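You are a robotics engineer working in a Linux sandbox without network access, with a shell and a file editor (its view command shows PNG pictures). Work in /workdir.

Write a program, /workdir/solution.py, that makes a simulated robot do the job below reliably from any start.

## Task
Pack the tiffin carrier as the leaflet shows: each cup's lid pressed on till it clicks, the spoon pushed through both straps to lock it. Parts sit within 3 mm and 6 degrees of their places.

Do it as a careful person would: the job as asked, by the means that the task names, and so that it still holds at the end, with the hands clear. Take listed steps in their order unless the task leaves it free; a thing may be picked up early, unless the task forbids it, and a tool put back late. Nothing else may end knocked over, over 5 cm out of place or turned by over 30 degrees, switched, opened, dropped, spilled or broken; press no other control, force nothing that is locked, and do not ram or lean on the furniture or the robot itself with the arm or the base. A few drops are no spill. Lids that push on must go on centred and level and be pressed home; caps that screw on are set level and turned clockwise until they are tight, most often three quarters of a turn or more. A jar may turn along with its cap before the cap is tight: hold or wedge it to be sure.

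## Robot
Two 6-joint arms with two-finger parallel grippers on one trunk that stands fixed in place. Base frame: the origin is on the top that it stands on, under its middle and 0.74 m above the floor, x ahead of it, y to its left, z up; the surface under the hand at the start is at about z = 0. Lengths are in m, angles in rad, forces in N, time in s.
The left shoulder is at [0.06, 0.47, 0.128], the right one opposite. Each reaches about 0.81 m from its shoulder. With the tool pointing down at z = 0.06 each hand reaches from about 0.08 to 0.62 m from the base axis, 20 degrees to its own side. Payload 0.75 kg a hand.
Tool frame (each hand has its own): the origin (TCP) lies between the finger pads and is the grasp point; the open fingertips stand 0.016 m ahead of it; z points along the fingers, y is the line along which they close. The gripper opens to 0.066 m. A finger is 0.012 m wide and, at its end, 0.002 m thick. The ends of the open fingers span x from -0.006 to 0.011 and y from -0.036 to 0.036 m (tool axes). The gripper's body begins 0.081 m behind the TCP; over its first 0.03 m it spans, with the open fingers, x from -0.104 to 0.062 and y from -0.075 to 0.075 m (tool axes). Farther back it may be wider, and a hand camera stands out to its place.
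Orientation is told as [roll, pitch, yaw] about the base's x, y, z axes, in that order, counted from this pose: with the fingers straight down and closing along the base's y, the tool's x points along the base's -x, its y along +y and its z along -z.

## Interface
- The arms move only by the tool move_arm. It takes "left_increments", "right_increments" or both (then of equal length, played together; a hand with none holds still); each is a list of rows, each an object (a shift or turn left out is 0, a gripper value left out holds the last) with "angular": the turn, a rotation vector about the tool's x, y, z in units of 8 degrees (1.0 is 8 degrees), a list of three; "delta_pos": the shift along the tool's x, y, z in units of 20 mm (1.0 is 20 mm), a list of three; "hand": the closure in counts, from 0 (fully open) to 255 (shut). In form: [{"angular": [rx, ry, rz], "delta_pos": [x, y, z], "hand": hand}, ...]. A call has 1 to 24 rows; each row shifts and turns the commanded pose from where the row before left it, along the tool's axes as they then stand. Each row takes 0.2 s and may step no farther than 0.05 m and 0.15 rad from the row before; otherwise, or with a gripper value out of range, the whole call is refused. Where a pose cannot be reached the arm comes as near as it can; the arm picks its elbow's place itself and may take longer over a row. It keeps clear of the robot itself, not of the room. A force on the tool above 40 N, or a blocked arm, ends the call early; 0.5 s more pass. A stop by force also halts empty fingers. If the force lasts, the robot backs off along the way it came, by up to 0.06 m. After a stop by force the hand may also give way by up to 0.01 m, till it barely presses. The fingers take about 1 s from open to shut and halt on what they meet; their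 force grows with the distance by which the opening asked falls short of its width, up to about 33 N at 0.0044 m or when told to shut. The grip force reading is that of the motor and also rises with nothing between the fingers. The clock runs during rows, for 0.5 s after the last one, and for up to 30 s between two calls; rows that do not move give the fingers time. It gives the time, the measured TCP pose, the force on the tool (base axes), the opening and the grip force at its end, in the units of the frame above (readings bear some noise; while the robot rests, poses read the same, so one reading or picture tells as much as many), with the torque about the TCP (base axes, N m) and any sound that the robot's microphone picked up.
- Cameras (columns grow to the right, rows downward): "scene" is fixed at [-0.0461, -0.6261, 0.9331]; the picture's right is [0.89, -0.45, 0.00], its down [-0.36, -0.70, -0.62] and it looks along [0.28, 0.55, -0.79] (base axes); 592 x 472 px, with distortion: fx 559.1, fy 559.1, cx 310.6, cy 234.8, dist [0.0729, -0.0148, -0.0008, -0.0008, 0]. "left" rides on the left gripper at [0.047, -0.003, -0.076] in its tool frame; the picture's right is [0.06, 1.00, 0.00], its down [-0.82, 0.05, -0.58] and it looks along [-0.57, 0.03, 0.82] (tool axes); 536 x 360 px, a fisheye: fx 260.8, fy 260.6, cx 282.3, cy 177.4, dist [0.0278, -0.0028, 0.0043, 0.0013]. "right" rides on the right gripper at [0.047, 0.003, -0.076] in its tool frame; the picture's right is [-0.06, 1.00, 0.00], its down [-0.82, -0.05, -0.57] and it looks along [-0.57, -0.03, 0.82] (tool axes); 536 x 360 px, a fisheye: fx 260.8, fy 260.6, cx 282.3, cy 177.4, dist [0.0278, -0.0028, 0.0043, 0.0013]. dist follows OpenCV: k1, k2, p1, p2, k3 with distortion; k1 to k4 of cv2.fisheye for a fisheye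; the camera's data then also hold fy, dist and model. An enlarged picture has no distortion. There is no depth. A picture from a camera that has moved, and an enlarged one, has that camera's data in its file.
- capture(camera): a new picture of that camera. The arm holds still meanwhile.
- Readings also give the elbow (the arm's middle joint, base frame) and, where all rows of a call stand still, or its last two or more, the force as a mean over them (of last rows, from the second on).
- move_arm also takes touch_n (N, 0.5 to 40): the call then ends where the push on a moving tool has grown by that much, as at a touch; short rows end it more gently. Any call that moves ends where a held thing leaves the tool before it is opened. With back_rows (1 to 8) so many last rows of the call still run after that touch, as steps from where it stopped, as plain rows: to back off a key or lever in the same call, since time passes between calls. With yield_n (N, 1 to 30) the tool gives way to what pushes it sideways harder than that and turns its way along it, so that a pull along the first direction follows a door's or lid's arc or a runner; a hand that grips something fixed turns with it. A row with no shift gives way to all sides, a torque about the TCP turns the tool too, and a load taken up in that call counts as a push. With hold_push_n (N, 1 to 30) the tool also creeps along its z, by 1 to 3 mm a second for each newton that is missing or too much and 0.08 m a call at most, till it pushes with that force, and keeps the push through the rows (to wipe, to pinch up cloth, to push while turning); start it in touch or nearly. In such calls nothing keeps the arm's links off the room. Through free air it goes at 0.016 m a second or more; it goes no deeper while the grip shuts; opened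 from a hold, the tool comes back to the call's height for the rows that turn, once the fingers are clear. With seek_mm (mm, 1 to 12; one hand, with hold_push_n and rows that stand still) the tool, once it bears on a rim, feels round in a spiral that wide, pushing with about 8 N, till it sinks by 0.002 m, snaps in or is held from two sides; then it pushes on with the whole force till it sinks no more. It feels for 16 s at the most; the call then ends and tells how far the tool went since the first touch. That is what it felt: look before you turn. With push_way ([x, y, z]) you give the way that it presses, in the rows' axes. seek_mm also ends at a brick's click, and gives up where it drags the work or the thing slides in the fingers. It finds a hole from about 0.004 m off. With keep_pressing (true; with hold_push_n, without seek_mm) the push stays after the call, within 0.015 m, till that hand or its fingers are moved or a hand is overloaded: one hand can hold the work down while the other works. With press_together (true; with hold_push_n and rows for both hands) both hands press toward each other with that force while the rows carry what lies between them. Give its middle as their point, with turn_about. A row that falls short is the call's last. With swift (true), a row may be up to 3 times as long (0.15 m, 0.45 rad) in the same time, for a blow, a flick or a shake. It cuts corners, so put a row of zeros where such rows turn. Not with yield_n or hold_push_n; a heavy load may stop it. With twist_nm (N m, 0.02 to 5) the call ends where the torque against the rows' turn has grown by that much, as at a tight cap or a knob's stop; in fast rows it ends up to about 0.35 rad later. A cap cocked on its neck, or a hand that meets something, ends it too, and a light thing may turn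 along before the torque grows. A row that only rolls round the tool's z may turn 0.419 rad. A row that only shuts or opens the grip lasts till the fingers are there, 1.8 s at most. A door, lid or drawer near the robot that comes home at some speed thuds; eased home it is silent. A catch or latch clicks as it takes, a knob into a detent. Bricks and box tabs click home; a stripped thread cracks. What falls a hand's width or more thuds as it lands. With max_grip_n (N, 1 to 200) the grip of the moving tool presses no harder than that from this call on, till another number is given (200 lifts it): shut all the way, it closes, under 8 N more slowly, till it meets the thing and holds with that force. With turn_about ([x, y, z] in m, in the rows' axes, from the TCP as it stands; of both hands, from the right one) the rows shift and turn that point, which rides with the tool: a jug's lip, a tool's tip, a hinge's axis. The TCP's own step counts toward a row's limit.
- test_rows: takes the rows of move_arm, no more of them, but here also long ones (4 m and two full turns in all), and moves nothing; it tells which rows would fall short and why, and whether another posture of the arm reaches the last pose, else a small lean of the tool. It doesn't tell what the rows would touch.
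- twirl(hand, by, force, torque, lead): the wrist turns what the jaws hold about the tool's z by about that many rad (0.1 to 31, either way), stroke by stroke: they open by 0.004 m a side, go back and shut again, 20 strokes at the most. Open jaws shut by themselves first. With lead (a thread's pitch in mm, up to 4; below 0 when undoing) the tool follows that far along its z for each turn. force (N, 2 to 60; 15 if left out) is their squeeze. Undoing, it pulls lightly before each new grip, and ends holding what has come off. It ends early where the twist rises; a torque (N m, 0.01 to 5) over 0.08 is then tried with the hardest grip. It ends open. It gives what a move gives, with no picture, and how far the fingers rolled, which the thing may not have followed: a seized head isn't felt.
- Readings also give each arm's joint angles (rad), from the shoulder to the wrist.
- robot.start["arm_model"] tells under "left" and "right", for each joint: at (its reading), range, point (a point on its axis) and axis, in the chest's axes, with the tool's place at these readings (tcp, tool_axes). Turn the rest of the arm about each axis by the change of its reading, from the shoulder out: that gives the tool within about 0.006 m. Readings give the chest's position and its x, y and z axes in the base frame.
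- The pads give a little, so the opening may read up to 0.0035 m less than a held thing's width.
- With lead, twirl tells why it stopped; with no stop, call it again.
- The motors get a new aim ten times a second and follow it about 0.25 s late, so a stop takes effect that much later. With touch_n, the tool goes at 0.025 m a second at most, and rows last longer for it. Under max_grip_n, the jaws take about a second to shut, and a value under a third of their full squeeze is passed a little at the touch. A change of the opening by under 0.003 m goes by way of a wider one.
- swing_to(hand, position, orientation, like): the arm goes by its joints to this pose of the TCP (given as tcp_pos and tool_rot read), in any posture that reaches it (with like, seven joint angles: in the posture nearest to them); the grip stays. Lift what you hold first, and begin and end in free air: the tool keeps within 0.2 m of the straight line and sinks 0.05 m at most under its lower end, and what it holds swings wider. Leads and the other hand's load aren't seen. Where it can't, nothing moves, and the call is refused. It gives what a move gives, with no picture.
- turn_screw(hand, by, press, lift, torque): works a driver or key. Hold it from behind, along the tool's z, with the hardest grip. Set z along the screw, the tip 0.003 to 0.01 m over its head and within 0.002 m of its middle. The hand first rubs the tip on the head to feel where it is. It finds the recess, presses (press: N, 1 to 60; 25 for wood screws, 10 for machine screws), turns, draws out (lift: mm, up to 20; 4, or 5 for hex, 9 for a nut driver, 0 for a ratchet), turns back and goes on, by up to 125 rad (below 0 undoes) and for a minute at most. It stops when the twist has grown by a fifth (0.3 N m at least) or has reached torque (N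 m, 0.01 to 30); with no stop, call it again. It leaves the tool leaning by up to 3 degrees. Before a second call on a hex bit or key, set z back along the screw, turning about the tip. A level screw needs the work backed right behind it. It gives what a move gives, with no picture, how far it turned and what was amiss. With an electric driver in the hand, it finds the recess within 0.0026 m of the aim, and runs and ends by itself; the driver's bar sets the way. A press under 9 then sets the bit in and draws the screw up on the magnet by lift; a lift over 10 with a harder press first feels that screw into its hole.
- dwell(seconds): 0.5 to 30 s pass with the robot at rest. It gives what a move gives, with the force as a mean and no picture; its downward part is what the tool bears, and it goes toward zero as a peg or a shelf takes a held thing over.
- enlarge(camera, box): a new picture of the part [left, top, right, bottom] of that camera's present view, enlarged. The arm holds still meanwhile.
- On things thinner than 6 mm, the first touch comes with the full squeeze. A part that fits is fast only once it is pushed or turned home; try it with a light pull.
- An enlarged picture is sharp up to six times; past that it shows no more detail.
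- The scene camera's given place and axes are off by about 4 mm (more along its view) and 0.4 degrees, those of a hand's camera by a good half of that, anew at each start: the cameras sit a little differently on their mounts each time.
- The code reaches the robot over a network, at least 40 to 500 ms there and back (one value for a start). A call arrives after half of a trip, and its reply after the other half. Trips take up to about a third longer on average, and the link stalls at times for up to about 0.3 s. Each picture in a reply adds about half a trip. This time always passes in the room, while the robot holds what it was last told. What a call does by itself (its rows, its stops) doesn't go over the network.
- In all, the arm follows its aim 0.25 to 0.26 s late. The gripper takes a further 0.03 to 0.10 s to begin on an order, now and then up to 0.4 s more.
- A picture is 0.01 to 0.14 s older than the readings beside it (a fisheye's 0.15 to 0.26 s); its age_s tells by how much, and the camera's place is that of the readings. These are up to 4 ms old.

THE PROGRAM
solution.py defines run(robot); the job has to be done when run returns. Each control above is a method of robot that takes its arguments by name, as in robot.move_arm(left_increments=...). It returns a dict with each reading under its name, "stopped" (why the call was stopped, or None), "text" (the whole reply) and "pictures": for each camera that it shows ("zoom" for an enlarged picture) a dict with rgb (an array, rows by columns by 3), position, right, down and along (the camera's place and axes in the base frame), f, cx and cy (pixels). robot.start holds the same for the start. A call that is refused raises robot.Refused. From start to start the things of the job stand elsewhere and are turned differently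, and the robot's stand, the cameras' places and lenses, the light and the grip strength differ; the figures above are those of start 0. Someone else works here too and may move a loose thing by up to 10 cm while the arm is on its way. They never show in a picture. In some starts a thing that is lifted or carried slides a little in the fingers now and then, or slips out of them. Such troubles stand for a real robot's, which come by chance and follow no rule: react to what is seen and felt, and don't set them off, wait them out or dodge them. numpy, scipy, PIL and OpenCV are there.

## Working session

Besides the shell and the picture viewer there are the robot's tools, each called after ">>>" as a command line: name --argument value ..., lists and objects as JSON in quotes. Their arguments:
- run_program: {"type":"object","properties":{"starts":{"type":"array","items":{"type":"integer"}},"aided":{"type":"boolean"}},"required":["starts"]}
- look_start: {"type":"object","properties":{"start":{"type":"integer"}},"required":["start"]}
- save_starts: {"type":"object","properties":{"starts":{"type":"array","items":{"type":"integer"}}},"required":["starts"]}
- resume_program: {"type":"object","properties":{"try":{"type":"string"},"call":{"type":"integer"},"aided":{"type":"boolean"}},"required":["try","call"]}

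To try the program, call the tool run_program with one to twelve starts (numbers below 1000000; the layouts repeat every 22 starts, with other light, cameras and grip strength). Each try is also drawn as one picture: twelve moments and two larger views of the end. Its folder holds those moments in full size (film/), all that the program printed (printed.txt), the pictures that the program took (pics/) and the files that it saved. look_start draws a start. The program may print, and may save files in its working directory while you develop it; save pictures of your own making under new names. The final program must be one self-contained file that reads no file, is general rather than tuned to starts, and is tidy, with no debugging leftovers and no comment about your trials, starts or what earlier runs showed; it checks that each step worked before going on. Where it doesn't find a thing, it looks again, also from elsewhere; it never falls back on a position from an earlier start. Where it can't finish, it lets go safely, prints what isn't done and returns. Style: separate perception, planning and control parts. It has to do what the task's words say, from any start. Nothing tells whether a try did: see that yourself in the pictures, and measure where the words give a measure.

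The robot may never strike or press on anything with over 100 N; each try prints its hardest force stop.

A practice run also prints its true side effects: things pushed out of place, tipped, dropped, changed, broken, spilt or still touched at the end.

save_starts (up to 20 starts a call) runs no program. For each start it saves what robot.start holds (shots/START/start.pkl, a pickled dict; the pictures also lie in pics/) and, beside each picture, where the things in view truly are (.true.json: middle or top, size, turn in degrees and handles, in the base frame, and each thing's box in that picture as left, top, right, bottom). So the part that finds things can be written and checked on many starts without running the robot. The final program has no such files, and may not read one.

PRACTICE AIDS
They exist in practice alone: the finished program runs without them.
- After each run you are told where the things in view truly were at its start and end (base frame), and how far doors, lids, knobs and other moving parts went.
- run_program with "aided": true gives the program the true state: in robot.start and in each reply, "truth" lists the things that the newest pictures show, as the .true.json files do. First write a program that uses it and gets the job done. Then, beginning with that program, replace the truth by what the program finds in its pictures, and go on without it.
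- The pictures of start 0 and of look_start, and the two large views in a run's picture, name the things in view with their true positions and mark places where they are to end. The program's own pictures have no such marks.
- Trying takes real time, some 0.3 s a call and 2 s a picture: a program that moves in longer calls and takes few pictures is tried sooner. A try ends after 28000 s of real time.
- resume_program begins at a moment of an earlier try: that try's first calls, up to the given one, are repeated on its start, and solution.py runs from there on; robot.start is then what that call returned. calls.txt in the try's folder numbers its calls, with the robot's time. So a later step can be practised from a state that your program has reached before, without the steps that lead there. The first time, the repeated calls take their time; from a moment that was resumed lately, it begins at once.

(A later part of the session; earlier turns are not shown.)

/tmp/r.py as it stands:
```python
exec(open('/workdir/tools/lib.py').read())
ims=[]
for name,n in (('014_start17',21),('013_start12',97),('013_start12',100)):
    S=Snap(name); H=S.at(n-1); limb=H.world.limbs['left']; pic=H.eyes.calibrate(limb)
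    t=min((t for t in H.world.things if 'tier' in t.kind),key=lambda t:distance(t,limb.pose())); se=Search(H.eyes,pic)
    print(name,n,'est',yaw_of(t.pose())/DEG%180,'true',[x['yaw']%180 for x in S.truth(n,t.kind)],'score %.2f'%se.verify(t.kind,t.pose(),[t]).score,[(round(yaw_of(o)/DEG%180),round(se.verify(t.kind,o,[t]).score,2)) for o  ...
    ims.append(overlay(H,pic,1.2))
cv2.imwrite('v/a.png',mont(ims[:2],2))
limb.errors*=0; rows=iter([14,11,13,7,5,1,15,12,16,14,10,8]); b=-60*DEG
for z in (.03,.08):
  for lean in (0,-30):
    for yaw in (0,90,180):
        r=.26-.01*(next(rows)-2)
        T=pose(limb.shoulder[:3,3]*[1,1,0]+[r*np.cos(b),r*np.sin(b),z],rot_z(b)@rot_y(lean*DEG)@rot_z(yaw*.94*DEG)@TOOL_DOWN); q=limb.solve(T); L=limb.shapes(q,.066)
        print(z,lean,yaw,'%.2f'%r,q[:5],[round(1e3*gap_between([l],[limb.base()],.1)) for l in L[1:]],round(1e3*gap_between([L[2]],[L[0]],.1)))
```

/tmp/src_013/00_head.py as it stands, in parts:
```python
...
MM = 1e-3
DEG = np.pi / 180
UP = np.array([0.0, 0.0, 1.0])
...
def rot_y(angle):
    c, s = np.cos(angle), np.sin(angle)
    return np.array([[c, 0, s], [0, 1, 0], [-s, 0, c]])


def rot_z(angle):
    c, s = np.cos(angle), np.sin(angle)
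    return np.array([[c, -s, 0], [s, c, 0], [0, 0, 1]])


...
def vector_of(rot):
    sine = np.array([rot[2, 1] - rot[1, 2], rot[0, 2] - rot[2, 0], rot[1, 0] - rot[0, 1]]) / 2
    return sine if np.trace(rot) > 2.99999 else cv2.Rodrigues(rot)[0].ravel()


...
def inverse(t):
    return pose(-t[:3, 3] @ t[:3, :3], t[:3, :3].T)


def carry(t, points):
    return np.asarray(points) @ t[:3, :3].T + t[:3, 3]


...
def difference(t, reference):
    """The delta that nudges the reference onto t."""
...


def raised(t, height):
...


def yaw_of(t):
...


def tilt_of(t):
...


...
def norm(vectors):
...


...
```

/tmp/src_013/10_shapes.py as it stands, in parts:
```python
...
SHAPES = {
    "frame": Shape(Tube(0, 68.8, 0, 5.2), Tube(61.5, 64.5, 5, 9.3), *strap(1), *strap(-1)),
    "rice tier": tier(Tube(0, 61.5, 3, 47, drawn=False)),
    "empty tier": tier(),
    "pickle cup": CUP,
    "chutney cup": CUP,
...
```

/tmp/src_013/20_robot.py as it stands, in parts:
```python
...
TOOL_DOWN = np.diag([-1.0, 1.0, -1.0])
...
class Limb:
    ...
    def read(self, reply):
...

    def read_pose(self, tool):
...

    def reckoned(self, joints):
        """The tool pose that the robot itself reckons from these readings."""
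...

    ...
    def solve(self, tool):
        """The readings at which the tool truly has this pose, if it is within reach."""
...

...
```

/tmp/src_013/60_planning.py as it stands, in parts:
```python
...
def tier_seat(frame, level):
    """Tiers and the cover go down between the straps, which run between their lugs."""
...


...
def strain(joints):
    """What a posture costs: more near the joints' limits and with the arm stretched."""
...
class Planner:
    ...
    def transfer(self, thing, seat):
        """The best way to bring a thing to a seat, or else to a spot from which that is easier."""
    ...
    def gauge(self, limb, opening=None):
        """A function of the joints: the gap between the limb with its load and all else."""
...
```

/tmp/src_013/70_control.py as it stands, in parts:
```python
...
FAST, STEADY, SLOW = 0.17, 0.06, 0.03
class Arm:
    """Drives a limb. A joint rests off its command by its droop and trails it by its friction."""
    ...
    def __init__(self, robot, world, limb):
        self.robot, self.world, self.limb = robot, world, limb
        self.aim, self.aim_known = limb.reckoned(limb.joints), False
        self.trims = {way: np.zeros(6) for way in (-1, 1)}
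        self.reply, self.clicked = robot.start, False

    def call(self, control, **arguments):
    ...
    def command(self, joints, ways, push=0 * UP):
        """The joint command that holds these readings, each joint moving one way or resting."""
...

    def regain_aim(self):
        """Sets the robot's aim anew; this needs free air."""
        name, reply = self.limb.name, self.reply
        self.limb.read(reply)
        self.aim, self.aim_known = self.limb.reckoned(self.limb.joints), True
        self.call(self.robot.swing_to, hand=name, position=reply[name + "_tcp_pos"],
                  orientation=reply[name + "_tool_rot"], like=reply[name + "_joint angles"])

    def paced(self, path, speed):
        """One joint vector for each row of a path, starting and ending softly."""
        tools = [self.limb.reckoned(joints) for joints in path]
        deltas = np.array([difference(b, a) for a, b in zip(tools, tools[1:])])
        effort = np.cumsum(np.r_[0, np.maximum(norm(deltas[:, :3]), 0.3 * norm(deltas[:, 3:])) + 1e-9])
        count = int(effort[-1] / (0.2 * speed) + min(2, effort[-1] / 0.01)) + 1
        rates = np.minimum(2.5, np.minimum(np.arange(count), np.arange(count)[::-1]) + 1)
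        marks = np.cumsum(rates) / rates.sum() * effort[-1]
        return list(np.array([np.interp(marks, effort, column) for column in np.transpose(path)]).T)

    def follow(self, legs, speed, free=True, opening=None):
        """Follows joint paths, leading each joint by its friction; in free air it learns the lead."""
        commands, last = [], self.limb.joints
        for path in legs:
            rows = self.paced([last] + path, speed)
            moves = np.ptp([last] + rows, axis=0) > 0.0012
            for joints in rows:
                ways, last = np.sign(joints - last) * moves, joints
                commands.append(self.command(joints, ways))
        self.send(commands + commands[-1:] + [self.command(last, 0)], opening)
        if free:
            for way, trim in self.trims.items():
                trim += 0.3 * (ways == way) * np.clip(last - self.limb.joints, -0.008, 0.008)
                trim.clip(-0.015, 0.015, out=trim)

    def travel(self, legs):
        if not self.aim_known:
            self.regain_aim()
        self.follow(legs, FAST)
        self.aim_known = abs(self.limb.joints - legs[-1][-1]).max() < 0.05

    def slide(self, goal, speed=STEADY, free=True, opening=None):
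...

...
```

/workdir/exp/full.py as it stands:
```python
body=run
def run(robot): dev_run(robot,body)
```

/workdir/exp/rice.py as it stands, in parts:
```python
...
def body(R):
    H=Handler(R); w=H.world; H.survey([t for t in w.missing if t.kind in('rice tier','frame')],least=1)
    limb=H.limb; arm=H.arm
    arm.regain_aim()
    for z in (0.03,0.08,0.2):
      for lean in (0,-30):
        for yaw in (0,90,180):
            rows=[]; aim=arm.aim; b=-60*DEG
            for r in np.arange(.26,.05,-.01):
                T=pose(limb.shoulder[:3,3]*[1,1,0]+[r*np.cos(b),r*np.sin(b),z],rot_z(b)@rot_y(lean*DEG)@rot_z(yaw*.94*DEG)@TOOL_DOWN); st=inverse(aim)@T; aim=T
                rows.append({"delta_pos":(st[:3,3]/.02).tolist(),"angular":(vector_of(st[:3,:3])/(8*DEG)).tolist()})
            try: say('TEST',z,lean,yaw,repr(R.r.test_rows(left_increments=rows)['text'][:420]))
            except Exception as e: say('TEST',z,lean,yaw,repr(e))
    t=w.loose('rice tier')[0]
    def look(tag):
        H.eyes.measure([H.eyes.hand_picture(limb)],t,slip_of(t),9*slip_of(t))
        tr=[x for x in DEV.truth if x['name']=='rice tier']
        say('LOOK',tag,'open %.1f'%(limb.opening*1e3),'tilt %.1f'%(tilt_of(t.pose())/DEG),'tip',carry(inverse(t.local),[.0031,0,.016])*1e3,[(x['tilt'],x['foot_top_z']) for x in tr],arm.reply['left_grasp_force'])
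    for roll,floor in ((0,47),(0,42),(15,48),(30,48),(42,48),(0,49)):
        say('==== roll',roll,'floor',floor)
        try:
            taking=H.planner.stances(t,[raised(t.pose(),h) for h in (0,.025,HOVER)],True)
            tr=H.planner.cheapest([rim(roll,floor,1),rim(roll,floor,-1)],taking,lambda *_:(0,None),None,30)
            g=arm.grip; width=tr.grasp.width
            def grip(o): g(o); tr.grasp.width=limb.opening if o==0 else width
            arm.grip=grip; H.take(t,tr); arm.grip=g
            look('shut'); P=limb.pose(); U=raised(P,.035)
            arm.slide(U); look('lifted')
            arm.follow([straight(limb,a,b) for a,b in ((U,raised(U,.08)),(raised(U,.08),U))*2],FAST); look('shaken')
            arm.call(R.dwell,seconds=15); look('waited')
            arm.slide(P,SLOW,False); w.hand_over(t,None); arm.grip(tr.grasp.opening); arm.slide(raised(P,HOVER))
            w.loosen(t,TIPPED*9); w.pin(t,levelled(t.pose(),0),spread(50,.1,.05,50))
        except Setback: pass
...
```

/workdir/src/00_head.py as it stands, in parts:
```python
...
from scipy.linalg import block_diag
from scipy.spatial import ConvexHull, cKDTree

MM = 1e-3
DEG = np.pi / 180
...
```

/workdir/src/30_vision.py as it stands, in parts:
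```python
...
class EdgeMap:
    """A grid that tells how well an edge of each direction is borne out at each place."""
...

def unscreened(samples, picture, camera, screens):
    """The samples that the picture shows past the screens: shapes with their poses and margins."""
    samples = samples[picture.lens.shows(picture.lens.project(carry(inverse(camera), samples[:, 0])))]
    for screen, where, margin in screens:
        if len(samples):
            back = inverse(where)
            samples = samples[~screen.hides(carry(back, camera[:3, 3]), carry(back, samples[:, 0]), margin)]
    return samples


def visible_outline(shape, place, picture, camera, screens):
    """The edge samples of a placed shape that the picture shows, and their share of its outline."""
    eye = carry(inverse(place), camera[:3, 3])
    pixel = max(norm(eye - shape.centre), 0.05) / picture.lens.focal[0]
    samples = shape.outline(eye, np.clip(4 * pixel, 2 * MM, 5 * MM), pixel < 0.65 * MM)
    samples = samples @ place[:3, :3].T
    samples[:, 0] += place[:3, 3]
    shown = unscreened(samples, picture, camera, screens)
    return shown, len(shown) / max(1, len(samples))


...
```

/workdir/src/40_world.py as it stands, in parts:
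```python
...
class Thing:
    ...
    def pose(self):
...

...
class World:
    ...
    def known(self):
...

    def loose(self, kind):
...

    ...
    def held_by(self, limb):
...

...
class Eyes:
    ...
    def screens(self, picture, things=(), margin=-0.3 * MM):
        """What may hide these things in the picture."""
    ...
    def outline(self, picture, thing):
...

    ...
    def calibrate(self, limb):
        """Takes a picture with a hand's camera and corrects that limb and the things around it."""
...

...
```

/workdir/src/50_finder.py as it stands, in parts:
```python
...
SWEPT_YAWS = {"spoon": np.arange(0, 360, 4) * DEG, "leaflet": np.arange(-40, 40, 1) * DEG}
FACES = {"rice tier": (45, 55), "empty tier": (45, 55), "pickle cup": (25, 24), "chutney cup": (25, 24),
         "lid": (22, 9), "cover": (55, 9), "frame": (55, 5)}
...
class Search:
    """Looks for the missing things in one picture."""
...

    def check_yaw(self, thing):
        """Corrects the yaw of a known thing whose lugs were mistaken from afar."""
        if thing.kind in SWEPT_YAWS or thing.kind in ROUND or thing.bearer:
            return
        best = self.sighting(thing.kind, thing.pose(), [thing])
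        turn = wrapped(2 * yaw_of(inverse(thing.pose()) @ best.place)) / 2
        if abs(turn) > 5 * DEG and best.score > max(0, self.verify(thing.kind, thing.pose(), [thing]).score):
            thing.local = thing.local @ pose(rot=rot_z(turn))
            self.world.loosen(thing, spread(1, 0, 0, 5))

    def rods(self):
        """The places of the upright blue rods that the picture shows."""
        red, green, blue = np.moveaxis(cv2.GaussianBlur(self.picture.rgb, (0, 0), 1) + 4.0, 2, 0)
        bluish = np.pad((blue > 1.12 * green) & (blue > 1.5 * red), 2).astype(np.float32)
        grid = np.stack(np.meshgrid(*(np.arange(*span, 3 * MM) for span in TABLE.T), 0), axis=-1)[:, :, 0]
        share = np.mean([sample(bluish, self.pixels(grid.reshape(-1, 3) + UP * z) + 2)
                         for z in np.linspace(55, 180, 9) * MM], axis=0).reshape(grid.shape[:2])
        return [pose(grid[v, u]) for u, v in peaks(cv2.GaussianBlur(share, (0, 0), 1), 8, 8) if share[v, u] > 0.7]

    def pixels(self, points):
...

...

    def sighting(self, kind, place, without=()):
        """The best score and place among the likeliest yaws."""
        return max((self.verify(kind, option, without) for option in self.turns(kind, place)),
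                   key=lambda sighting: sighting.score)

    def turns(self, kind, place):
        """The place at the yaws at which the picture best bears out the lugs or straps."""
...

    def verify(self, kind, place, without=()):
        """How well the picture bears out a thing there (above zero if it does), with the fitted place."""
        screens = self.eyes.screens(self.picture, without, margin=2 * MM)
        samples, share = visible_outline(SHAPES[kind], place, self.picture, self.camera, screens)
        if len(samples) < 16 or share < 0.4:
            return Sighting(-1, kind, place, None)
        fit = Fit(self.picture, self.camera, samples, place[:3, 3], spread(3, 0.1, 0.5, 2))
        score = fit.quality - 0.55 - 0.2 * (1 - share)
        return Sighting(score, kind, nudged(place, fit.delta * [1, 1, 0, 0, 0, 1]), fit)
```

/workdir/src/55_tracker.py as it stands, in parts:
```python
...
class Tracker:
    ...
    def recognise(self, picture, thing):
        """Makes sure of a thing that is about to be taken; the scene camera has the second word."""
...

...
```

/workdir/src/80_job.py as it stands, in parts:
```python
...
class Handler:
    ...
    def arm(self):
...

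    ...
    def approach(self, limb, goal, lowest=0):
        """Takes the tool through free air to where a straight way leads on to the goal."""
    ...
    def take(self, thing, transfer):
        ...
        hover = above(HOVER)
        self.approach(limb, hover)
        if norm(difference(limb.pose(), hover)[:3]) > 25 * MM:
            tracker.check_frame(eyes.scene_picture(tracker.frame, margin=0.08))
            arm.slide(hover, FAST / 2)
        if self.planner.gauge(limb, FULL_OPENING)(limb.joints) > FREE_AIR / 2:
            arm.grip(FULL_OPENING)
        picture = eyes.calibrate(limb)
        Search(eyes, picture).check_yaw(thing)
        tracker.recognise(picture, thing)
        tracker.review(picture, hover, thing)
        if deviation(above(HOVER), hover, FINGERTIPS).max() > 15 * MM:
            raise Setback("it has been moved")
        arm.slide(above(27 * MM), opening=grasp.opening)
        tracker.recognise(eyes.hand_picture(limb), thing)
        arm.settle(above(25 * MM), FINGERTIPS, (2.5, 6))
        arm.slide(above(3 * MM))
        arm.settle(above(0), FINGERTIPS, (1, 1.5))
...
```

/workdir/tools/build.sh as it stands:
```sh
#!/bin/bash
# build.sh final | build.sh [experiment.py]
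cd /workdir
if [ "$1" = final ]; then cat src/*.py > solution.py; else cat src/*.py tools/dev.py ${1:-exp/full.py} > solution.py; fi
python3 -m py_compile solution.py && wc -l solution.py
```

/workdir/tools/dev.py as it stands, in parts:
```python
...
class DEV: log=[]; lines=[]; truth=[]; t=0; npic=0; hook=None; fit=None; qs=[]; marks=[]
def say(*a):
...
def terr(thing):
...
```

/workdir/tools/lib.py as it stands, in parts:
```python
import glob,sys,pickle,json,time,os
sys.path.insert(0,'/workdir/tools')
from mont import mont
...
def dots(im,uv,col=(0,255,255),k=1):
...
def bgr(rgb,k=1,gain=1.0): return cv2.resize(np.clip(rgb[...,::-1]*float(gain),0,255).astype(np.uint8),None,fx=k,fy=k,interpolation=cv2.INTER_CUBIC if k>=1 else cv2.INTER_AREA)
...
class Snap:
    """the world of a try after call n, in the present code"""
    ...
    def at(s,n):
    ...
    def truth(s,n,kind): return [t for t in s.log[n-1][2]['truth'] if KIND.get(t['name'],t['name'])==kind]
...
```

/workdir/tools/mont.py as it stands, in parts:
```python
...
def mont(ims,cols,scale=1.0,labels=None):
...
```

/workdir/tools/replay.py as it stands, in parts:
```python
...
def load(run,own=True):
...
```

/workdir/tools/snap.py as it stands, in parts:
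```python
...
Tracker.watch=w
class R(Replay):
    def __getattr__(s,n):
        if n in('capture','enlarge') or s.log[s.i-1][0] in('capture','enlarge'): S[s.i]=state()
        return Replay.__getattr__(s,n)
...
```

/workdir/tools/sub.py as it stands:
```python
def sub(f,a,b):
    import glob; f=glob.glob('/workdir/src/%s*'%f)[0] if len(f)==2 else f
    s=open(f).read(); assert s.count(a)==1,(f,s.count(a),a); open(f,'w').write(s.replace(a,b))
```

View /workdir/v/a.png

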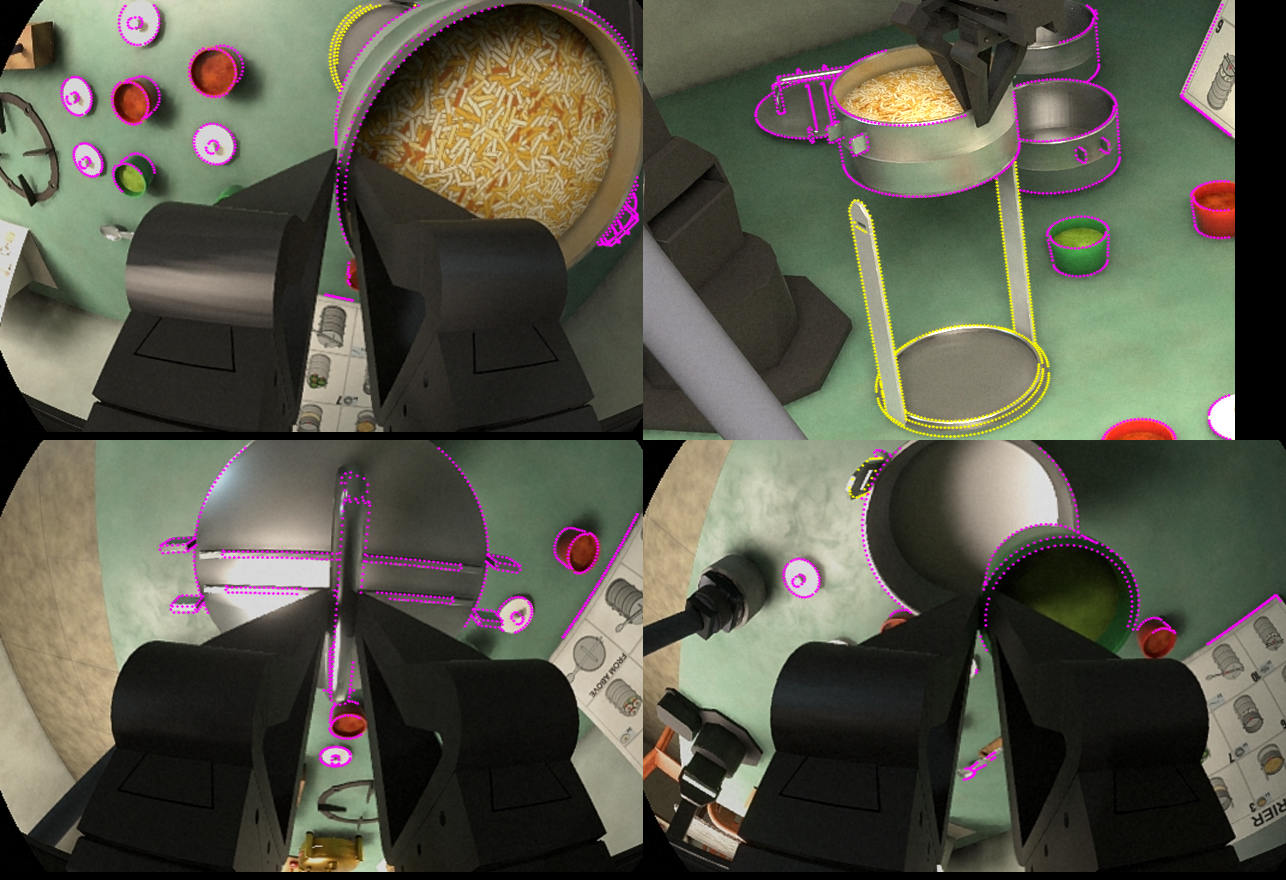

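```bash
cd /workdir && export OMP_NUM_THREADS=1 OPENBLAS_NUM_THREADS=1 && sed -i 's/^class R(Replay):/class R(Replay):\n    def test_rows(s,**k): return {"text":""}/' tools/snap.py && python3 tools/snap.py 014_start17 2>&1 | tail -1; python3 /tmp/r.py
```

```text
014_start17 14 21
014_start17 21 est 94.02769328884794 true [94.0] score 0.15 [(166, np.float64(0.1)), (76, np.float64(0.12)), (115, np.float64(0.17))]
013_start12 97 est 90.91185925581544 true [92.0, 8.0] score 0.10 [(61, np.float64(0.08)), (94, np.float64(0.07)), (115, np.float64(0.06))]
013_start12 100 est 61.17795440108146 true [92.0, 8.0] score 0.10 [(91, np.float64(0.11)), (112, np.float64(0.07)), (175, np.float64(0.11))]
0.03 0 0 0.14 [-1.05 -0.5   2.76  0.    0.89] [92, 21, 24, 24] 100
0.03 0 90 0.17 [-1.05 -0.37  2.67  0.    0.84] [100, 26, 93, 25] 100
0.03 0 180 0.15 [-1.05 -0.46  2.73  0.    0.87] [99, 0, 38, 36] 58
0.03 -30 0 0.21 [-1.05 -0.53  2.89 -0.    0.25] [53, 34, 66, 66] 88
0.03 -30 90 0.23 [-1.05 -0.43  2.84 -0.    0.21] [68, 37, 100, 50] 90
0.03 -30 180 0.27 [-1.05 -0.27  2.71 -0.    0.17] [100, 27, 100, 100] 95
0.08 0 0 0.13 [-1.05 -0.7   2.67  0.    1.17] [100, 20, 47, 47] 100
0.08 0 90 0.16 [-1.05 -0.56  2.59  0.    1.11] [100, 35, 79, 38] 91
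0.08 0 180 0.12 [-1.05 -0.74  2.69  0.    1.2 ] [100, 24, 40, 36] 42
0.08 -30 0 0.14 [-1.05 -1.19  2.9   0.    0.91] [73, 0, 32, 32] 85
0.08 -30 90 0.18 [-1.05 -0.91  2.84 -0.    0.69] [80, 11, 100, 30] 93
0.08 -30 180 0.20 [-1.05 -0.79  2.8  -0.    0.6 ] [87, 0, 77, 77] 92
```

View /workdir/v/a.png

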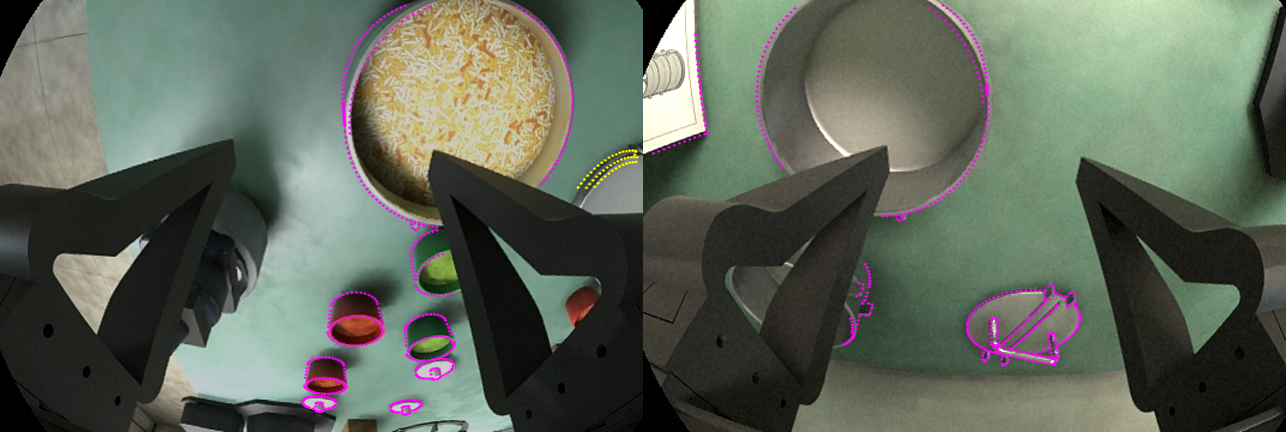

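```bash
cd /workdir && awk '$1>=162 && $1<=217' runs/013_start3/dev.txt | grep "see.*empty" | sed 's/sur.*err/err/' | sed -n '1,8p;$p'; python3 -c "
import pickle
s,l=pickle.load(open('runs/013_start3/log.pkl','rb'))
for i in range(160,len(l)):
    if l[i][2].get('truth') and i%25<3: print(i,[(t['centre'][2],t['yaw']) for t in l[i][2]['truth'] if 'tier' in t['name'] or 'frame' in t['name']])
" | awk 'NR%3==0'
```

```text
162   199    see left empty tier True n 147 q 80/79 err [ 4.6  0.5 -0.7] yaw 0.9 tilt 1.0/0
162   199    see scene empty tier True n 367 q 74/80 err [ 5.2 -0.3 -0.8] yaw 0.6 tilt 0.6/0
168   210    see left empty tier True n 148 q 87/89 err [ 5.3 -0.2 -0. ] yaw 26.0 tilt 0.0/0
170   212    see left empty tier True n 229 q 82/82 err [ 5.6 -0.1 -0. ] yaw 26.1 tilt 0.0/0
176   220    see left empty tier True n 148 q 91/91 err [5.1 0.3 0.1] yaw 26.8 tilt 0.6/1
180   228    see left empty tier True n 160 q 90/90 err [ 5.1 -1.   1.6] yaw 25.5 tilt 0.1/0
180   228    see scene empty tier True n 104 q 72/75 err [ 5.6 -0.8  0.9] yaw 25.6 tilt 0.1/0
183   230    see left empty tier True n 162 q 86/79 err [ 5.4 -1.5  1.2] yaw 24.7 tilt 0.2/1
217   257    see scene empty tier True n 395 q 77/73 err [ 5.1 -1.4 -0.6] yaw 26.1 tilt 0.4/0
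177 [(0.102, 65.0), (0.036, -115.0), (0.092, -115.0), (0.281, 38.0)]
202 [(0.102, 65.0), (0.036, -115.0), (0.092, -115.0), (0.165, 38.0)]
227 [(0.102, 65.0), (0.036, -115.0), (0.092, -115.0), (0.148, 38.0)]
252 [(0.102, 65.0), (0.036, -115.0), (0.092, -115.0), (0.148, 38.0)]
277 [(0.102, 65.0), (0.036, -115.0), (0.092, -115.0), (0.148, 38.0)]
302 [(0.102, 65.0), (0.036, -115.0), (0.092, -115.0), (0.148, 38.0)]
327 [(0.102, 65.0), (0.036, -115.0), (0.092, -115.0), (0.148, 38.0)]
352 [(0.102, 65.0), (0.036, -115.0), (0.092, -115.0), (0.148, 38.0)]
377 [(0.102, 65.0), (0.036, -115.0), (0.092, -115.0), (0.148, 38.0)]
402 [(0.102, 65.0), (0.036, -115.0), (0.092, -115.0), (0.148, 38.0)]
427 [(0.102, 65.0), (0.036, -115.0), (0.092, -115.0), (0.148, 38.0)]
452 [(0.102, 65.0), (0.036, -115.0), (0.092, -115.0), (0.148, 38.0)]
477 [(0.102, 65.0), (0.036, -115.0), (0.092, -115.0), (0.148, 38.0)]
502 [(0.102, 65.0), (0.036, -115.0), (0.092, -115.0), (0.148, 38.0)]
```

```bash
cd /workdir && export OMP_NUM_THREADS=1 OPENBLAS_NUM_THREADS=1 && python3 - <<'E'
import sys; sys.path.insert(0,'/workdir/tools')
from sub import sub
s=open('src/50_finder.py').read()
a=s.index('    def check_yaw('); b=s.index('    def rods(')
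s=s[:a]+s[b:]
a=s.index('    def sighting('); b=s.index('    def verify(')
s=s[:a]+'''    def sighting(self, kind, place):
        """The best score and place among the yaws at which the lugs or straps are best borne out."""
        if kind not in LUGGED:
            return self.verify(kind, place)
        scores = self.lug_scores(kind, place, [])
        tops = np.flatnonzero((scores >= np.roll(scores, 1)) & (scores >= np.roll(scores, -1)))
        return max((self.verify(kind, place @ LUG_TURNS[k]) for k in tops[np.argsort(-scores[tops])[:3]]),
                   key=lambda sighting: sighting.score)

    def lug_scores(self, kind, place, screens):
        """How well the picture bears out the lugs or straps at each of the turns."""
        picture, shape = self.picture, SHAPES[kind]
        fittings = [solid for solid in shape.solids if isinstance(solid, Hull)]
        pixel = norm(carry(place, shape.centre) - self.camera[:3, 3]) / picture.lens.focal[0]
        centre, reach = self.pixels(carry(place, shape.centre)), 1.6 * shape.radius / pixel
        edges = EdgeMap(picture.spots, picture.normals, picture.weights, centre - reach, centre + reach,
                        max(1, (2.5 if kind == "frame" else CELL) * MM / pixel))

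        def support(option):
            eye = carry(inverse(option), self.camera[:3, 3])
            samples = unscreened(placed(shape.outline(eye, 3 * MM, False, fittings), option),
                                 picture, self.camera, screens)
            spots, ahead = (self.pixels(samples[:, 0] + samples[:, 1] * d) for d in (0, MM))
            return (edges.support(spots, (ahead - spots)[:, ::-1] * [1, -1]) - BIAS).sum()

        return np.array([support(place @ turn) for turn in LUG_TURNS])

'''+s[b:]
s=s.replace('def verify(self, kind, place, without=()):','def verify(self, kind, place):').replace('self.eyes.screens(self.picture, without, margin=2 * MM)','self.eyes.screens(self.picture, margin=2 * MM)')
s=s.replace('''FACES = {''','''LUGGED = ("frame", "rice tier", "empty tier", "cover")
LUG_TURNS = [pose(rot=rot_z(yaw * DEG)) for yaw in (*range(0, 90, 2), *range(-90, 0, 2))]
CELL, BIAS = 1.2, 0.05
FACES = {''')
open('src/50_finder.py','w').write(s)
sub('30','''    samples = shape.outline(eye, np.clip(4 * pixel, 2 * MM, 5 * MM), pixel < 0.65 * MM)
    samples = samples @ place[:3, :3].T
    samples[:, 0] += place[:3, 3]
    shown = unscreened(samples, picture''','''    samples = shape.outline(eye, np.clip(4 * pixel, 2 * MM, 5 * MM), pixel < 0.65 * MM)
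    shown = unscreened(placed(samples, place), picture''')
sub('30','''def unscreened(''','''def placed(samples, place):
    samples = samples @ place[:3, :3].T
    samples[:, 0] += place[:3, 3]
    return samples


def unscreened(''')
E
(python3 tools/snap.py 013_start0 & python3 tools/snap.py 013_start17; wait) | grep 013
cat > exp/y1.py <<'E'
exec(open('/workdir/tools/lib.py').read())
from multiprocessing import Pool
def one(name):
    global CELL,BIAS
    S=Snap(name); out=[]; k=0
    for n in sorted(S.S):
        if n<12 or n>320 or S.log[n-1][0] not in('capture','enlarge'): continue
        k+=1
        if k%5>1 and n>45: continue
        H=S.at(n); pic=S.picture(n); se=Search(H.eyes,pic)
        for t in H.world.known():
            if 'tier' in t.kind and H.eyes.outline(pic,t)[1]>.3 and S.truth(n,t.kind) and tilt_of(t.pose())<.1:
                tr=min(S.truth(n,t.kind),key=lambda x:norm(x['centre']-carry(t.pose(),UP*.031)))
                P=t.pose()@pose(rot=rot_z(tr['yaw']*DEG-yaw_of(t.pose()))); r=[]
                for CELL,BIAS in ((1.2,.05),(.9,.15)):
                    s=se.lug_scores(t.kind,P,H.eyes.screens(pic,[t])); r+=[s[[0,1,-1]].max(),s[4:-3].max()]
                out.append((pic.camera=='scene',type(t.bearer).__name__,norm(P[:3,3]-pic.read_pose[:3,3])<.26,r))
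    return out
if __name__=='__main__':
    R=sum(Pool(2).map(one,['013_start12','013_start3','013_start0','013_start17'],1),[])
    for key in sorted({r[:3] for r in R}):
        a=np.array([r[3] for r in R if r[:3]==key]); np.set_printoptions(precision=1)
        print(key,len(a),*['true %s false %s diff %s |'%(np.percentile(a[:,j],[10,50]),np.percentile(a[:,j+1],[50,100]),np.percentile(a[:,j]-a[:,j+1],[0,10,50])) for j in (0,2)])
E
time python3 exp/y1.py
```

```text
013_start17 60 83
013_start0 451 524
(False, 'Limb', np.True_) 85 true [0. 0.] false [1.  2.4] diff [-2.4 -1.5 -0.8] | true [0. 0.] false [0.3 1.2] diff [-1.2 -0.7 -0.2] |
(False, 'NoneType', np.False_) 57 true [0.1 1. ] false [0.7 5.6] diff [-4.5 -1.2  0.7] | true [-2.9 -1.6] false [-2.2  4.5] diff [-6.9 -1.2  0.8] |
(False, 'NoneType', np.True_) 26 true [0.  0.4] false [0.9 2.9] diff [-1.9 -1.  -0.3] | true [-0.3  0. ] false [0.  0.7] diff [-0.9 -0.4  0. ] |
(False, 'Thing', np.False_) 13 true [-0.1  0.2] false [2.1 2.4] diff [-2.7 -2.3 -1.3] | true [-0.4  0. ] false [0.6 1.8] diff [-2.6 -2.  -0.9] |
(False, 'Thing', np.True_) 9 true [0.  0.9] false [1.3 2.8] diff [-1.9 -0.7 -0.3] | true [-0.5  0. ] false [0.4 1.1] diff [-1.7 -1.  -0.3] |
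(True, 'Limb', np.False_) 77 true [4.3 6.2] false [3.7 8.2] diff [-0.8  1.   2.6] | true [-0.1  1.5] false [-0.1  3.3] diff [-1.9  0.5  1.8] |
(True, 'NoneType', np.False_) 62 true [2.9 7.3] false [2.4 5.3] diff [-1.8  0.5  4.8] | true [0.  1.6] false [-0.6  1.7] diff [-1.6 -0.3  2.3] |
(True, 'Thing', np.False_) 67 true [3.5 5.6] false [3.  4.8] diff [-2.   0.6  2.1] | true [0.1 1.9] false [0.1 1. ] diff [-2.5 -0.6  1.6] |
real	1m53.218s
user	3m4.882s
sys	0m0.653s
```

```bash
cd /workdir && export OMP_NUM_THREADS=1 OPENBLAS_NUM_THREADS=1 && cat > /tmp/r.py <<'E'
exec(open('/workdir/tools/lib.py').read())
ims=[];lab=[]
for name,ns in (('013_start12',(47,119,229)),('013_start3',(43,113,183)),('013_start0',(50,130)),('013_start17',(50,))):
    S=Snap(name)
    for n in ns:
        while S.log[n-1][0]!='enlarge': n+=1
        H=S.at(n); t=H.world.held_by(H.world.limbs['left']); pic=S.picture(n); se=Search(H.eyes,pic)
        tr=min(S.truth(n,t.kind),key=lambda x:norm(x['centre']-carry(t.pose(),UP*.031))); t.local=t.local@pose(rot=rot_z(tr['yaw']*DEG-yaw_of(t.pose())))
        px=se.pixels(H.eyes.outline(pic,t)[0][:,0]); a=se.pixels(carry(t.pose(),t.shape.skin)); c=(a.min(0)+a.max(0))/2; k=400/np.ptp(a[:,0])
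        im=cv2.warpAffine(pic.rgb,np.c_[np.eye(2)*k,[215,165]-c*k],(430,330),flags=cv2.INTER_CUBIC); im=bgr(im,1,min(3,220/np.percentile(im,99)))
        dots(im,(px-c)*k+[215,165],(255,0,255),1,10); s=se.lug_scores(t.kind,t.pose(),H.eyes.screens(pic,[t]))
        ims.append(im); lab.append('%d true %.1f false %.1f'%(n,s[[0,1,-1]].max(),s[4:-3].max()))
cv2.imwrite('v/a.png',mont(ims,3,1,lab))
E
python3 /tmp/r.py
```

```text
Traceback (most recent call last):
  File "/tmp/r.py", line 8, in <module>
    tr=min(S.truth(n,t.kind),key=lambda x:norm(x['centre']-carry(t.pose(),UP*.031))); t.local=t.local@pose(rot=rot_z(tr['yaw']*DEG-yaw_of(t.pose())))
                     ^^^^^^
AttributeError: 'NoneType' object has no attribute 'kind'
```

View /workdir/v/a.png

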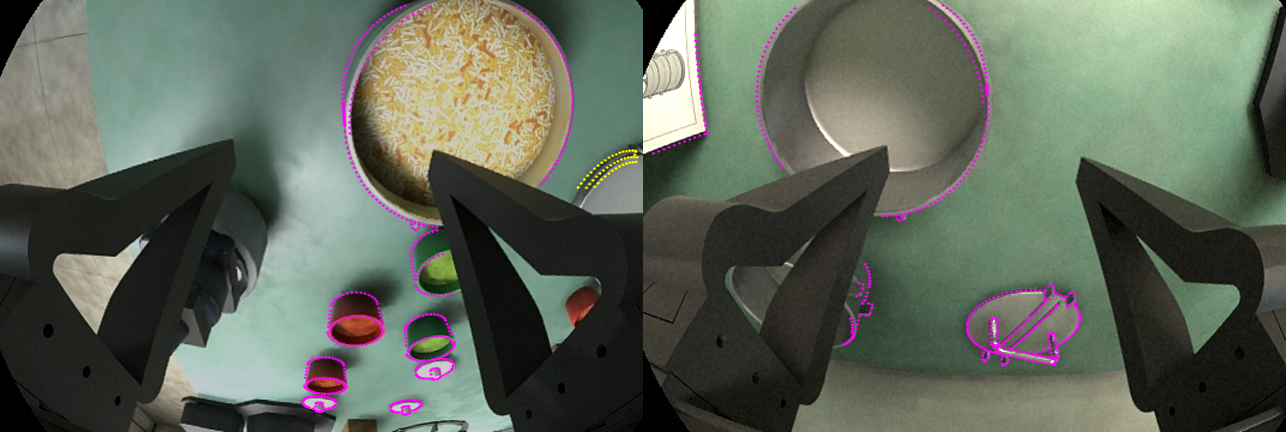

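```bash
cd /workdir && export OMP_NUM_THREADS=1 OPENBLAS_NUM_THREADS=1 && rm v/a.png; sed -i "s/while S.log\[n-1\]\[0\]!='enlarge': n+=1/while S.log[n-1][0]!='enlarge' or not any(len(i)==2 and i[1]==0 for i in S.S[n]['items'][5:]): n+=1/" /tmp/r.py; python3 /tmp/r.py
```

```text
Traceback (most recent call last):
  File "/tmp/r.py", line 6, in <module>
    while S.log[n-1][0]!='enlarge' or not any(len(i)==2 and i[1]==0 for i in S.S[n]['items'][5:]): n+=1
          ~~~~~^^^^^
IndexError: list index out of range
```

View /workdir/v/a.png

```text
The path /workdir/v/a.png does not exist. Please provide a valid path.
```

```bash
cd /workdir && export OMP_NUM_THREADS=1 OPENBLAS_NUM_THREADS=1 && sed -i "s/('013_start17',(50,))/('013_start17',(30,))/" /tmp/r.py; python3 /tmp/r.py
```

```text
(no output)
```

View /workdir/v/a.png

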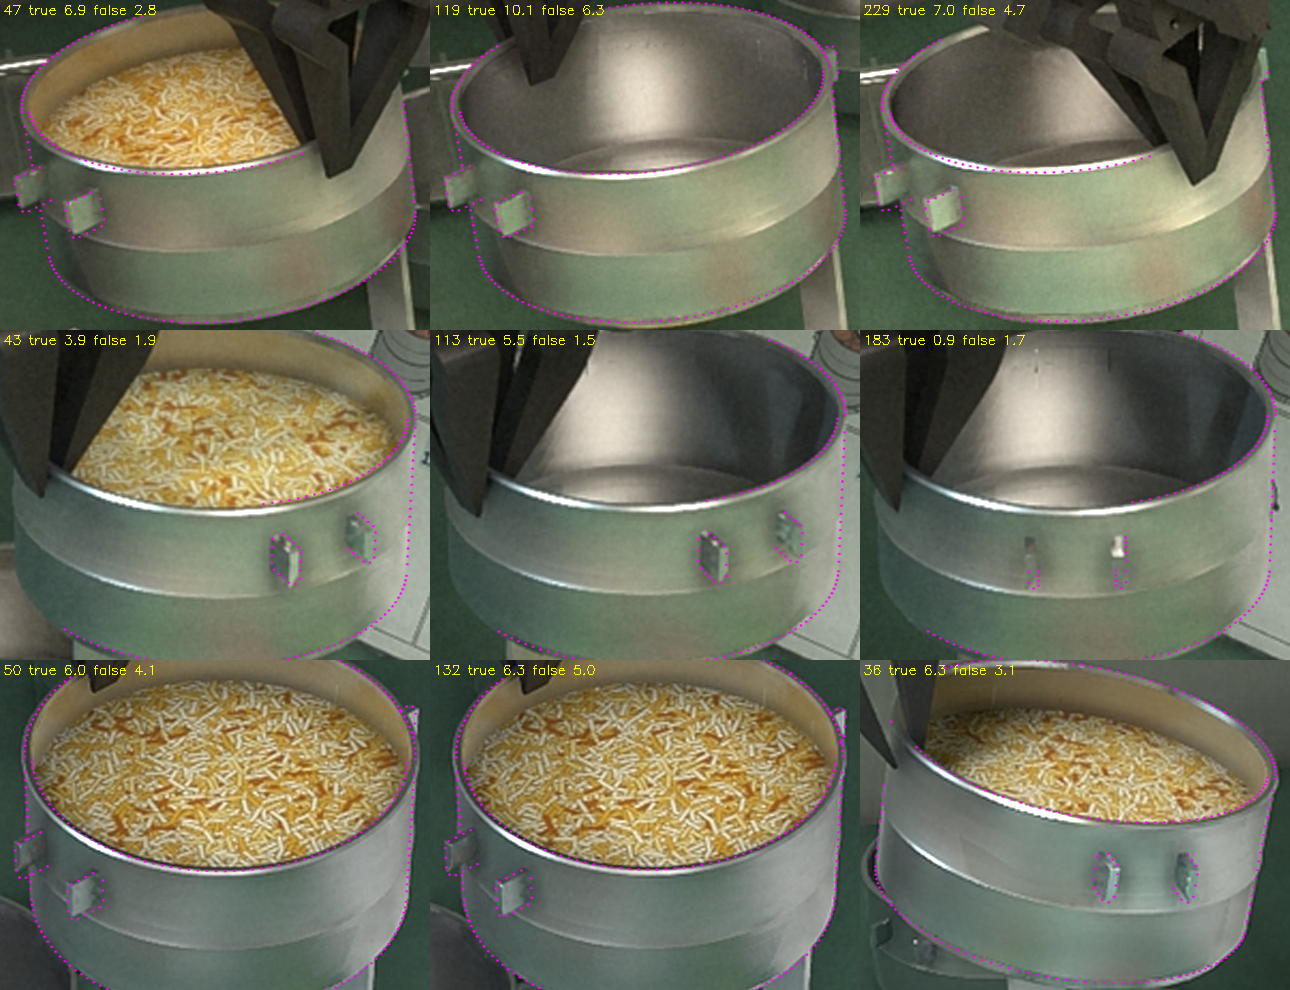

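```bash
cd /workdir && export OMP_NUM_THREADS=1 OPENBLAS_NUM_THREADS=1 && python3 - <<'E'
import sys; sys.path.insert(0,'/workdir/tools')
from sub import sub
sub('80','        Search(eyes, picture).check_yaw(thing)\n','')
s=open('src/70_control.py').read()
a=s.index('    def regain_aim('); b=s.index('    def paced(')
s=s[:a]+'''    def regain_aim(self):
        """Sets the robot's aim anew to where the arm is; it shifts the aim by itself near its body."""
        name = self.limb.name
        aim = self.limb.reckoned(self.command(self.limb.joints, 0))
        angles = Rotation.from_matrix(aim[:3, :3] @ TOOL_DOWN).as_euler("xyz")
        with suppress(Setback):
            self.call(self.robot.swing_to, hand=name, position=aim[:3, 3].tolist(),
                      orientation=angles.tolist(), like=self.reply[name + "_joint angles"])
            self.aim = aim

'''+s[b:]
s=s.replace('self.aim, self.aim_known = limb.reckoned(limb.joints), False','self.aim = limb.reckoned(limb.joints)')
s=s.replace('''        if not self.aim_known:
            self.regain_aim()
        self.follow(legs, FAST)
        self.aim_known = abs(self.limb.joints - legs[-1][-1]).max() < 0.05
''','''        self.regain_aim()
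        self.follow(legs, FAST)
''')
s=s.replace('''        if free:
            for way''','''        if free and abs(last - self.limb.joints).max() > 0.025:
            self.regain_aim()
        elif free:
            for way''')
open('src/70_control.py','w').write(s)
sub('00','from scipy.spatial import ConvexHull, cKDTree\n','from scipy.spatial import ConvexHull, cKDTree\nfrom scipy.spatial.transform import Rotation\n')
s=open('exp/rice.py').read()
a=s.index('    arm.regain_aim()'); b=s.index("    t=w.loose('rice")
s=s[:a]+'''    for bb in (0,45,90):
      for z,lean in ((.02,0),(.02,-30),(.2,0)):
        for yaw in (0,90,-90,170):
            rows=[]; aim=arm.aim; b=bb*DEG
            for r in np.arange(.22,.04,-.01):
                T=pose([r*np.cos(b),r*np.sin(b),z],rot_z(-90*DEG)@rot_y(lean*DEG)@rot_z(yaw*DEG)@TOOL_DOWN); st=inverse(aim)@T; aim=T
                rows.append({"delta_pos":(st[:3,3]/.02).tolist(),"angular":(vector_of(st[:3,:3])/(8*DEG)).tolist()})
            try: say('TEST',bb,z,lean,yaw,repr(R.r.test_rows(left_increments=rows)['text'][:420]))
            except Exception as e: say('TEST',z,lean,yaw,repr(e))
    for t in w.loose('empty tier')+w.loose('rice tier'):
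      with suppress(Setback):
        tr=H.planner.transfer(t,tier_seat(H.tracker.frame,0)); G=t.pose()@tr.turn@tr.grasp.tool; side=np.sign((inverse(G)@t.pose())[1,3])
        for k,(x,y,h) in enumerate(((50,0,70),(50,63,70),(80,30,110))):
            P=raised(G@pose([x*MM,y*side*MM,0]),h*MM)
            if H.planner.gauge(limb)(limb.solve(P))<.015 or np.isinf(strain(limb.solve(P))): continue
            H.approach(limb,P); arm.slide(P,FAST/2); pic=H.eyes.calibrate(limb); H.tracker.recognise(pic,t)
            s=Search(H.eyes,pic).lug_scores(t.kind,t.pose(),H.eyes.screens(pic,[t])); j=s.argmax(); say('LUG',k,j,'%.1f %.1f'%(s[j],np.roll(s,-j)[4:-3].max()),terr(t))
'''+s[b:]
s=s.replace("g=arm.grip; width","g=lambda o: Arm.grip(arm,o); width").replace("in('rice tier','frame')","in('rice tier','frame','empty tier')")
s=s.replace("look('waited')","look('waited'); B=limb.pose(); t0=DEV.t; arm.regain_aim(); say('REGAIN',difference(limb.pose(),B)*1e3,'%.1f s'%(DEV.t-t0))").replace("seconds=15","seconds=8")
open('exp/rice.py','w').write(s)
E
tools/build.sh exp/rice.py
```

```text
2181 solution.py
```

>>> run_program --starts '[17,3]' --aided true

```text
start 17: the program ran to its end; ended at 295 s after 206 calls; force stops 0; side effects: none; picture: runs/015_start17/film.png
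truly, at the start (base frame, m): tiffin frame middle [0.389, 0.076, 0.102], turned -86.0 degrees; rice tier middle [0.161, 0.136, 0.031], turned -86.0 degrees; empty tier middle [0.44, 0.247, 0.031], turned -178.0 degrees; pickle cup middle [0.139, -0.083, 0.016], turned -164.0 degrees; pickle cup middle [0.123, -0.217, 0.016], turned -56.0 degrees; pickle cup middle [0.437, -0.061, 0.016], turned -97.0 degrees; empty tier middle [0.43, 0.453, 0.031], turned -143.0 degrees; chutney cup middle [0.201, 0.004, 0.016], turned 154.0 degrees; chutney cup middle [0.228, -0.113, 0.016], turned -130.0 degrees; chutney cup middle [0.588, -0.24, 0.016], turned 167.0 degrees; tiffin cover middle [0.148, 0.324, 0.025], turned 2.0 degrees; locking spoon middle [0.491, -0.267, 0.013], turned -89.0 degrees; cup lid middle [0.325, -0.106, 0.01], turned -15.0 degrees; cup lid middle [0.276, -0.211, 0.01], turned -67.0 degrees; cup lid middle [0.404, -0.207, 0.01], turned 29.0 degrees; cup lid middle [0.126, -0.347, 0.01], turned 40.0 degrees
truly, at the end (base frame, m): tiffin frame middle [0.389, 0.076, 0.102], turned -86.0 degrees; rice tier middle [0.158, 0.142, 0.031], turned -76.0 degrees; empty tier middle [0.44, 0.247, 0.031], turned -178.0 degrees; pickle cup middle [0.139, -0.083, 0.016], turned -164.0 degrees; pickle cup middle [0.123, -0.217, 0.016], turned -56.0 degrees; pickle cup middle [0.437, -0.061, 0.016], turned -97.0 degrees; empty tier middle [0.43, 0.453, 0.031], turned -143.0 degrees; chutney cup middle [0.201, 0.004, 0.016], turned 154.0 degrees; chutney cup middle [0.228, -0.113, 0.016], turned -130.0 degrees; chutney cup middle [0.588, -0.24, 0.016], turned 167.0 degrees; tiffin cover middle [0.148, 0.324, 0.025], turned 2.0 degrees; locking spoon middle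 [0.491, -0.267, 0.013], turned -89.0 degrees; cup lid middle [0.325, -0.106, 0.01], turned -15.0 degrees; cup lid middle [0.276, -0.211, 0.01], turned -67.0 degrees; cup lid middle [0.404, -0.207, 0.01], turned 29.0 degrees; cup lid middle [0.126, -0.347, 0.01], turned 40.0 degrees

start 3: the program ran to its end; ended at 267 s after 193 calls; force stops 0; side effects: none; picture: runs/015_start3/film.png
truly, at the start (base frame, m): tiffin frame middle [0.346, 0.289, 0.102], turned 69.0 degrees; rice tier middle [0.269, 0.53, 0.031], turned -72.0 degrees; empty tier middle [0.465, 0.478, 0.031], turned 8.0 degrees; pickle cup middle [0.178, 0.176, 0.016], turned 20.0 degrees; pickle cup middle [0.268, 0.15, 0.016], turned -91.0 degrees; pickle cup middle [0.491, 0.307, 0.016], turned -55.0 degrees; empty tier middle [0.549, 0.724, 0.031], turned 51.0 degrees; chutney cup middle [0.174, 0.274, 0.016], turned -29.0 degrees; chutney cup middle [0.294, 0.035, 0.016], turned 75.0 degrees; chutney cup middle [0.417, 0.134, 0.016], turned 115.0 degrees; tiffin cover middle [0.28, 0.726, 0.025], turned -156.0 degrees; locking spoon middle [0.541, 0.073, 0.013], turned -95.0 degrees; cup lid middle [0.243, -0.079, 0.01], turned 1.0 degrees; cup lid middle [0.447, 0.044, 0.01], turned 69.0 degrees; cup lid middle [0.465, -0.074, 0.01], turned -99.0 degrees; cup lid middle [0.07, 0.11, 0.01], turned -105.0 degrees
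truly, at the end (base frame, m): tiffin frame middle [0.346, 0.289, 0.102], turned 69.0 degrees; rice tier middle [0.269, 0.533, 0.031], turned -69.0 degrees; empty tier middle [0.465, 0.478, 0.031], turned 8.0 degrees; pickle cup middle [0.178, 0.176, 0.016], turned 20.0 degrees; pickle cup middle [0.268, 0.15, 0.016], turned -91.0 degrees; pickle cup middle [0.491, 0.307, 0.016], turned -55.0 degrees; empty tier middle [0.549, 0.724, 0.031], turned 51.0 degrees; chutney cup middle [0.174, 0.274, 0.016], turned -29.0 degrees; chutney cup middle [0.294, 0.035, 0.016], turned 75.0 degrees; chutney cup middle [0.417, 0.134, 0.016], turned 115.0 degrees; tiffin cover middle [0.28, 0.726, 0.025], turned -156.0 degrees; locking spoon middle [0.541, 0.073, 0.013], turned -95.0 degrees; cup lid middle [0.243, -0.079, 0.01], turned 1.0 degrees; cup lid middle [0.447, 0.044, 0.01], turned 69.0 degrees; cup lid middle [0.465, -0.074, 0.01], turned -99.0 degrees; cup lid middle [0.07, 0.11, 0.01], turned -105.0 degrees
```

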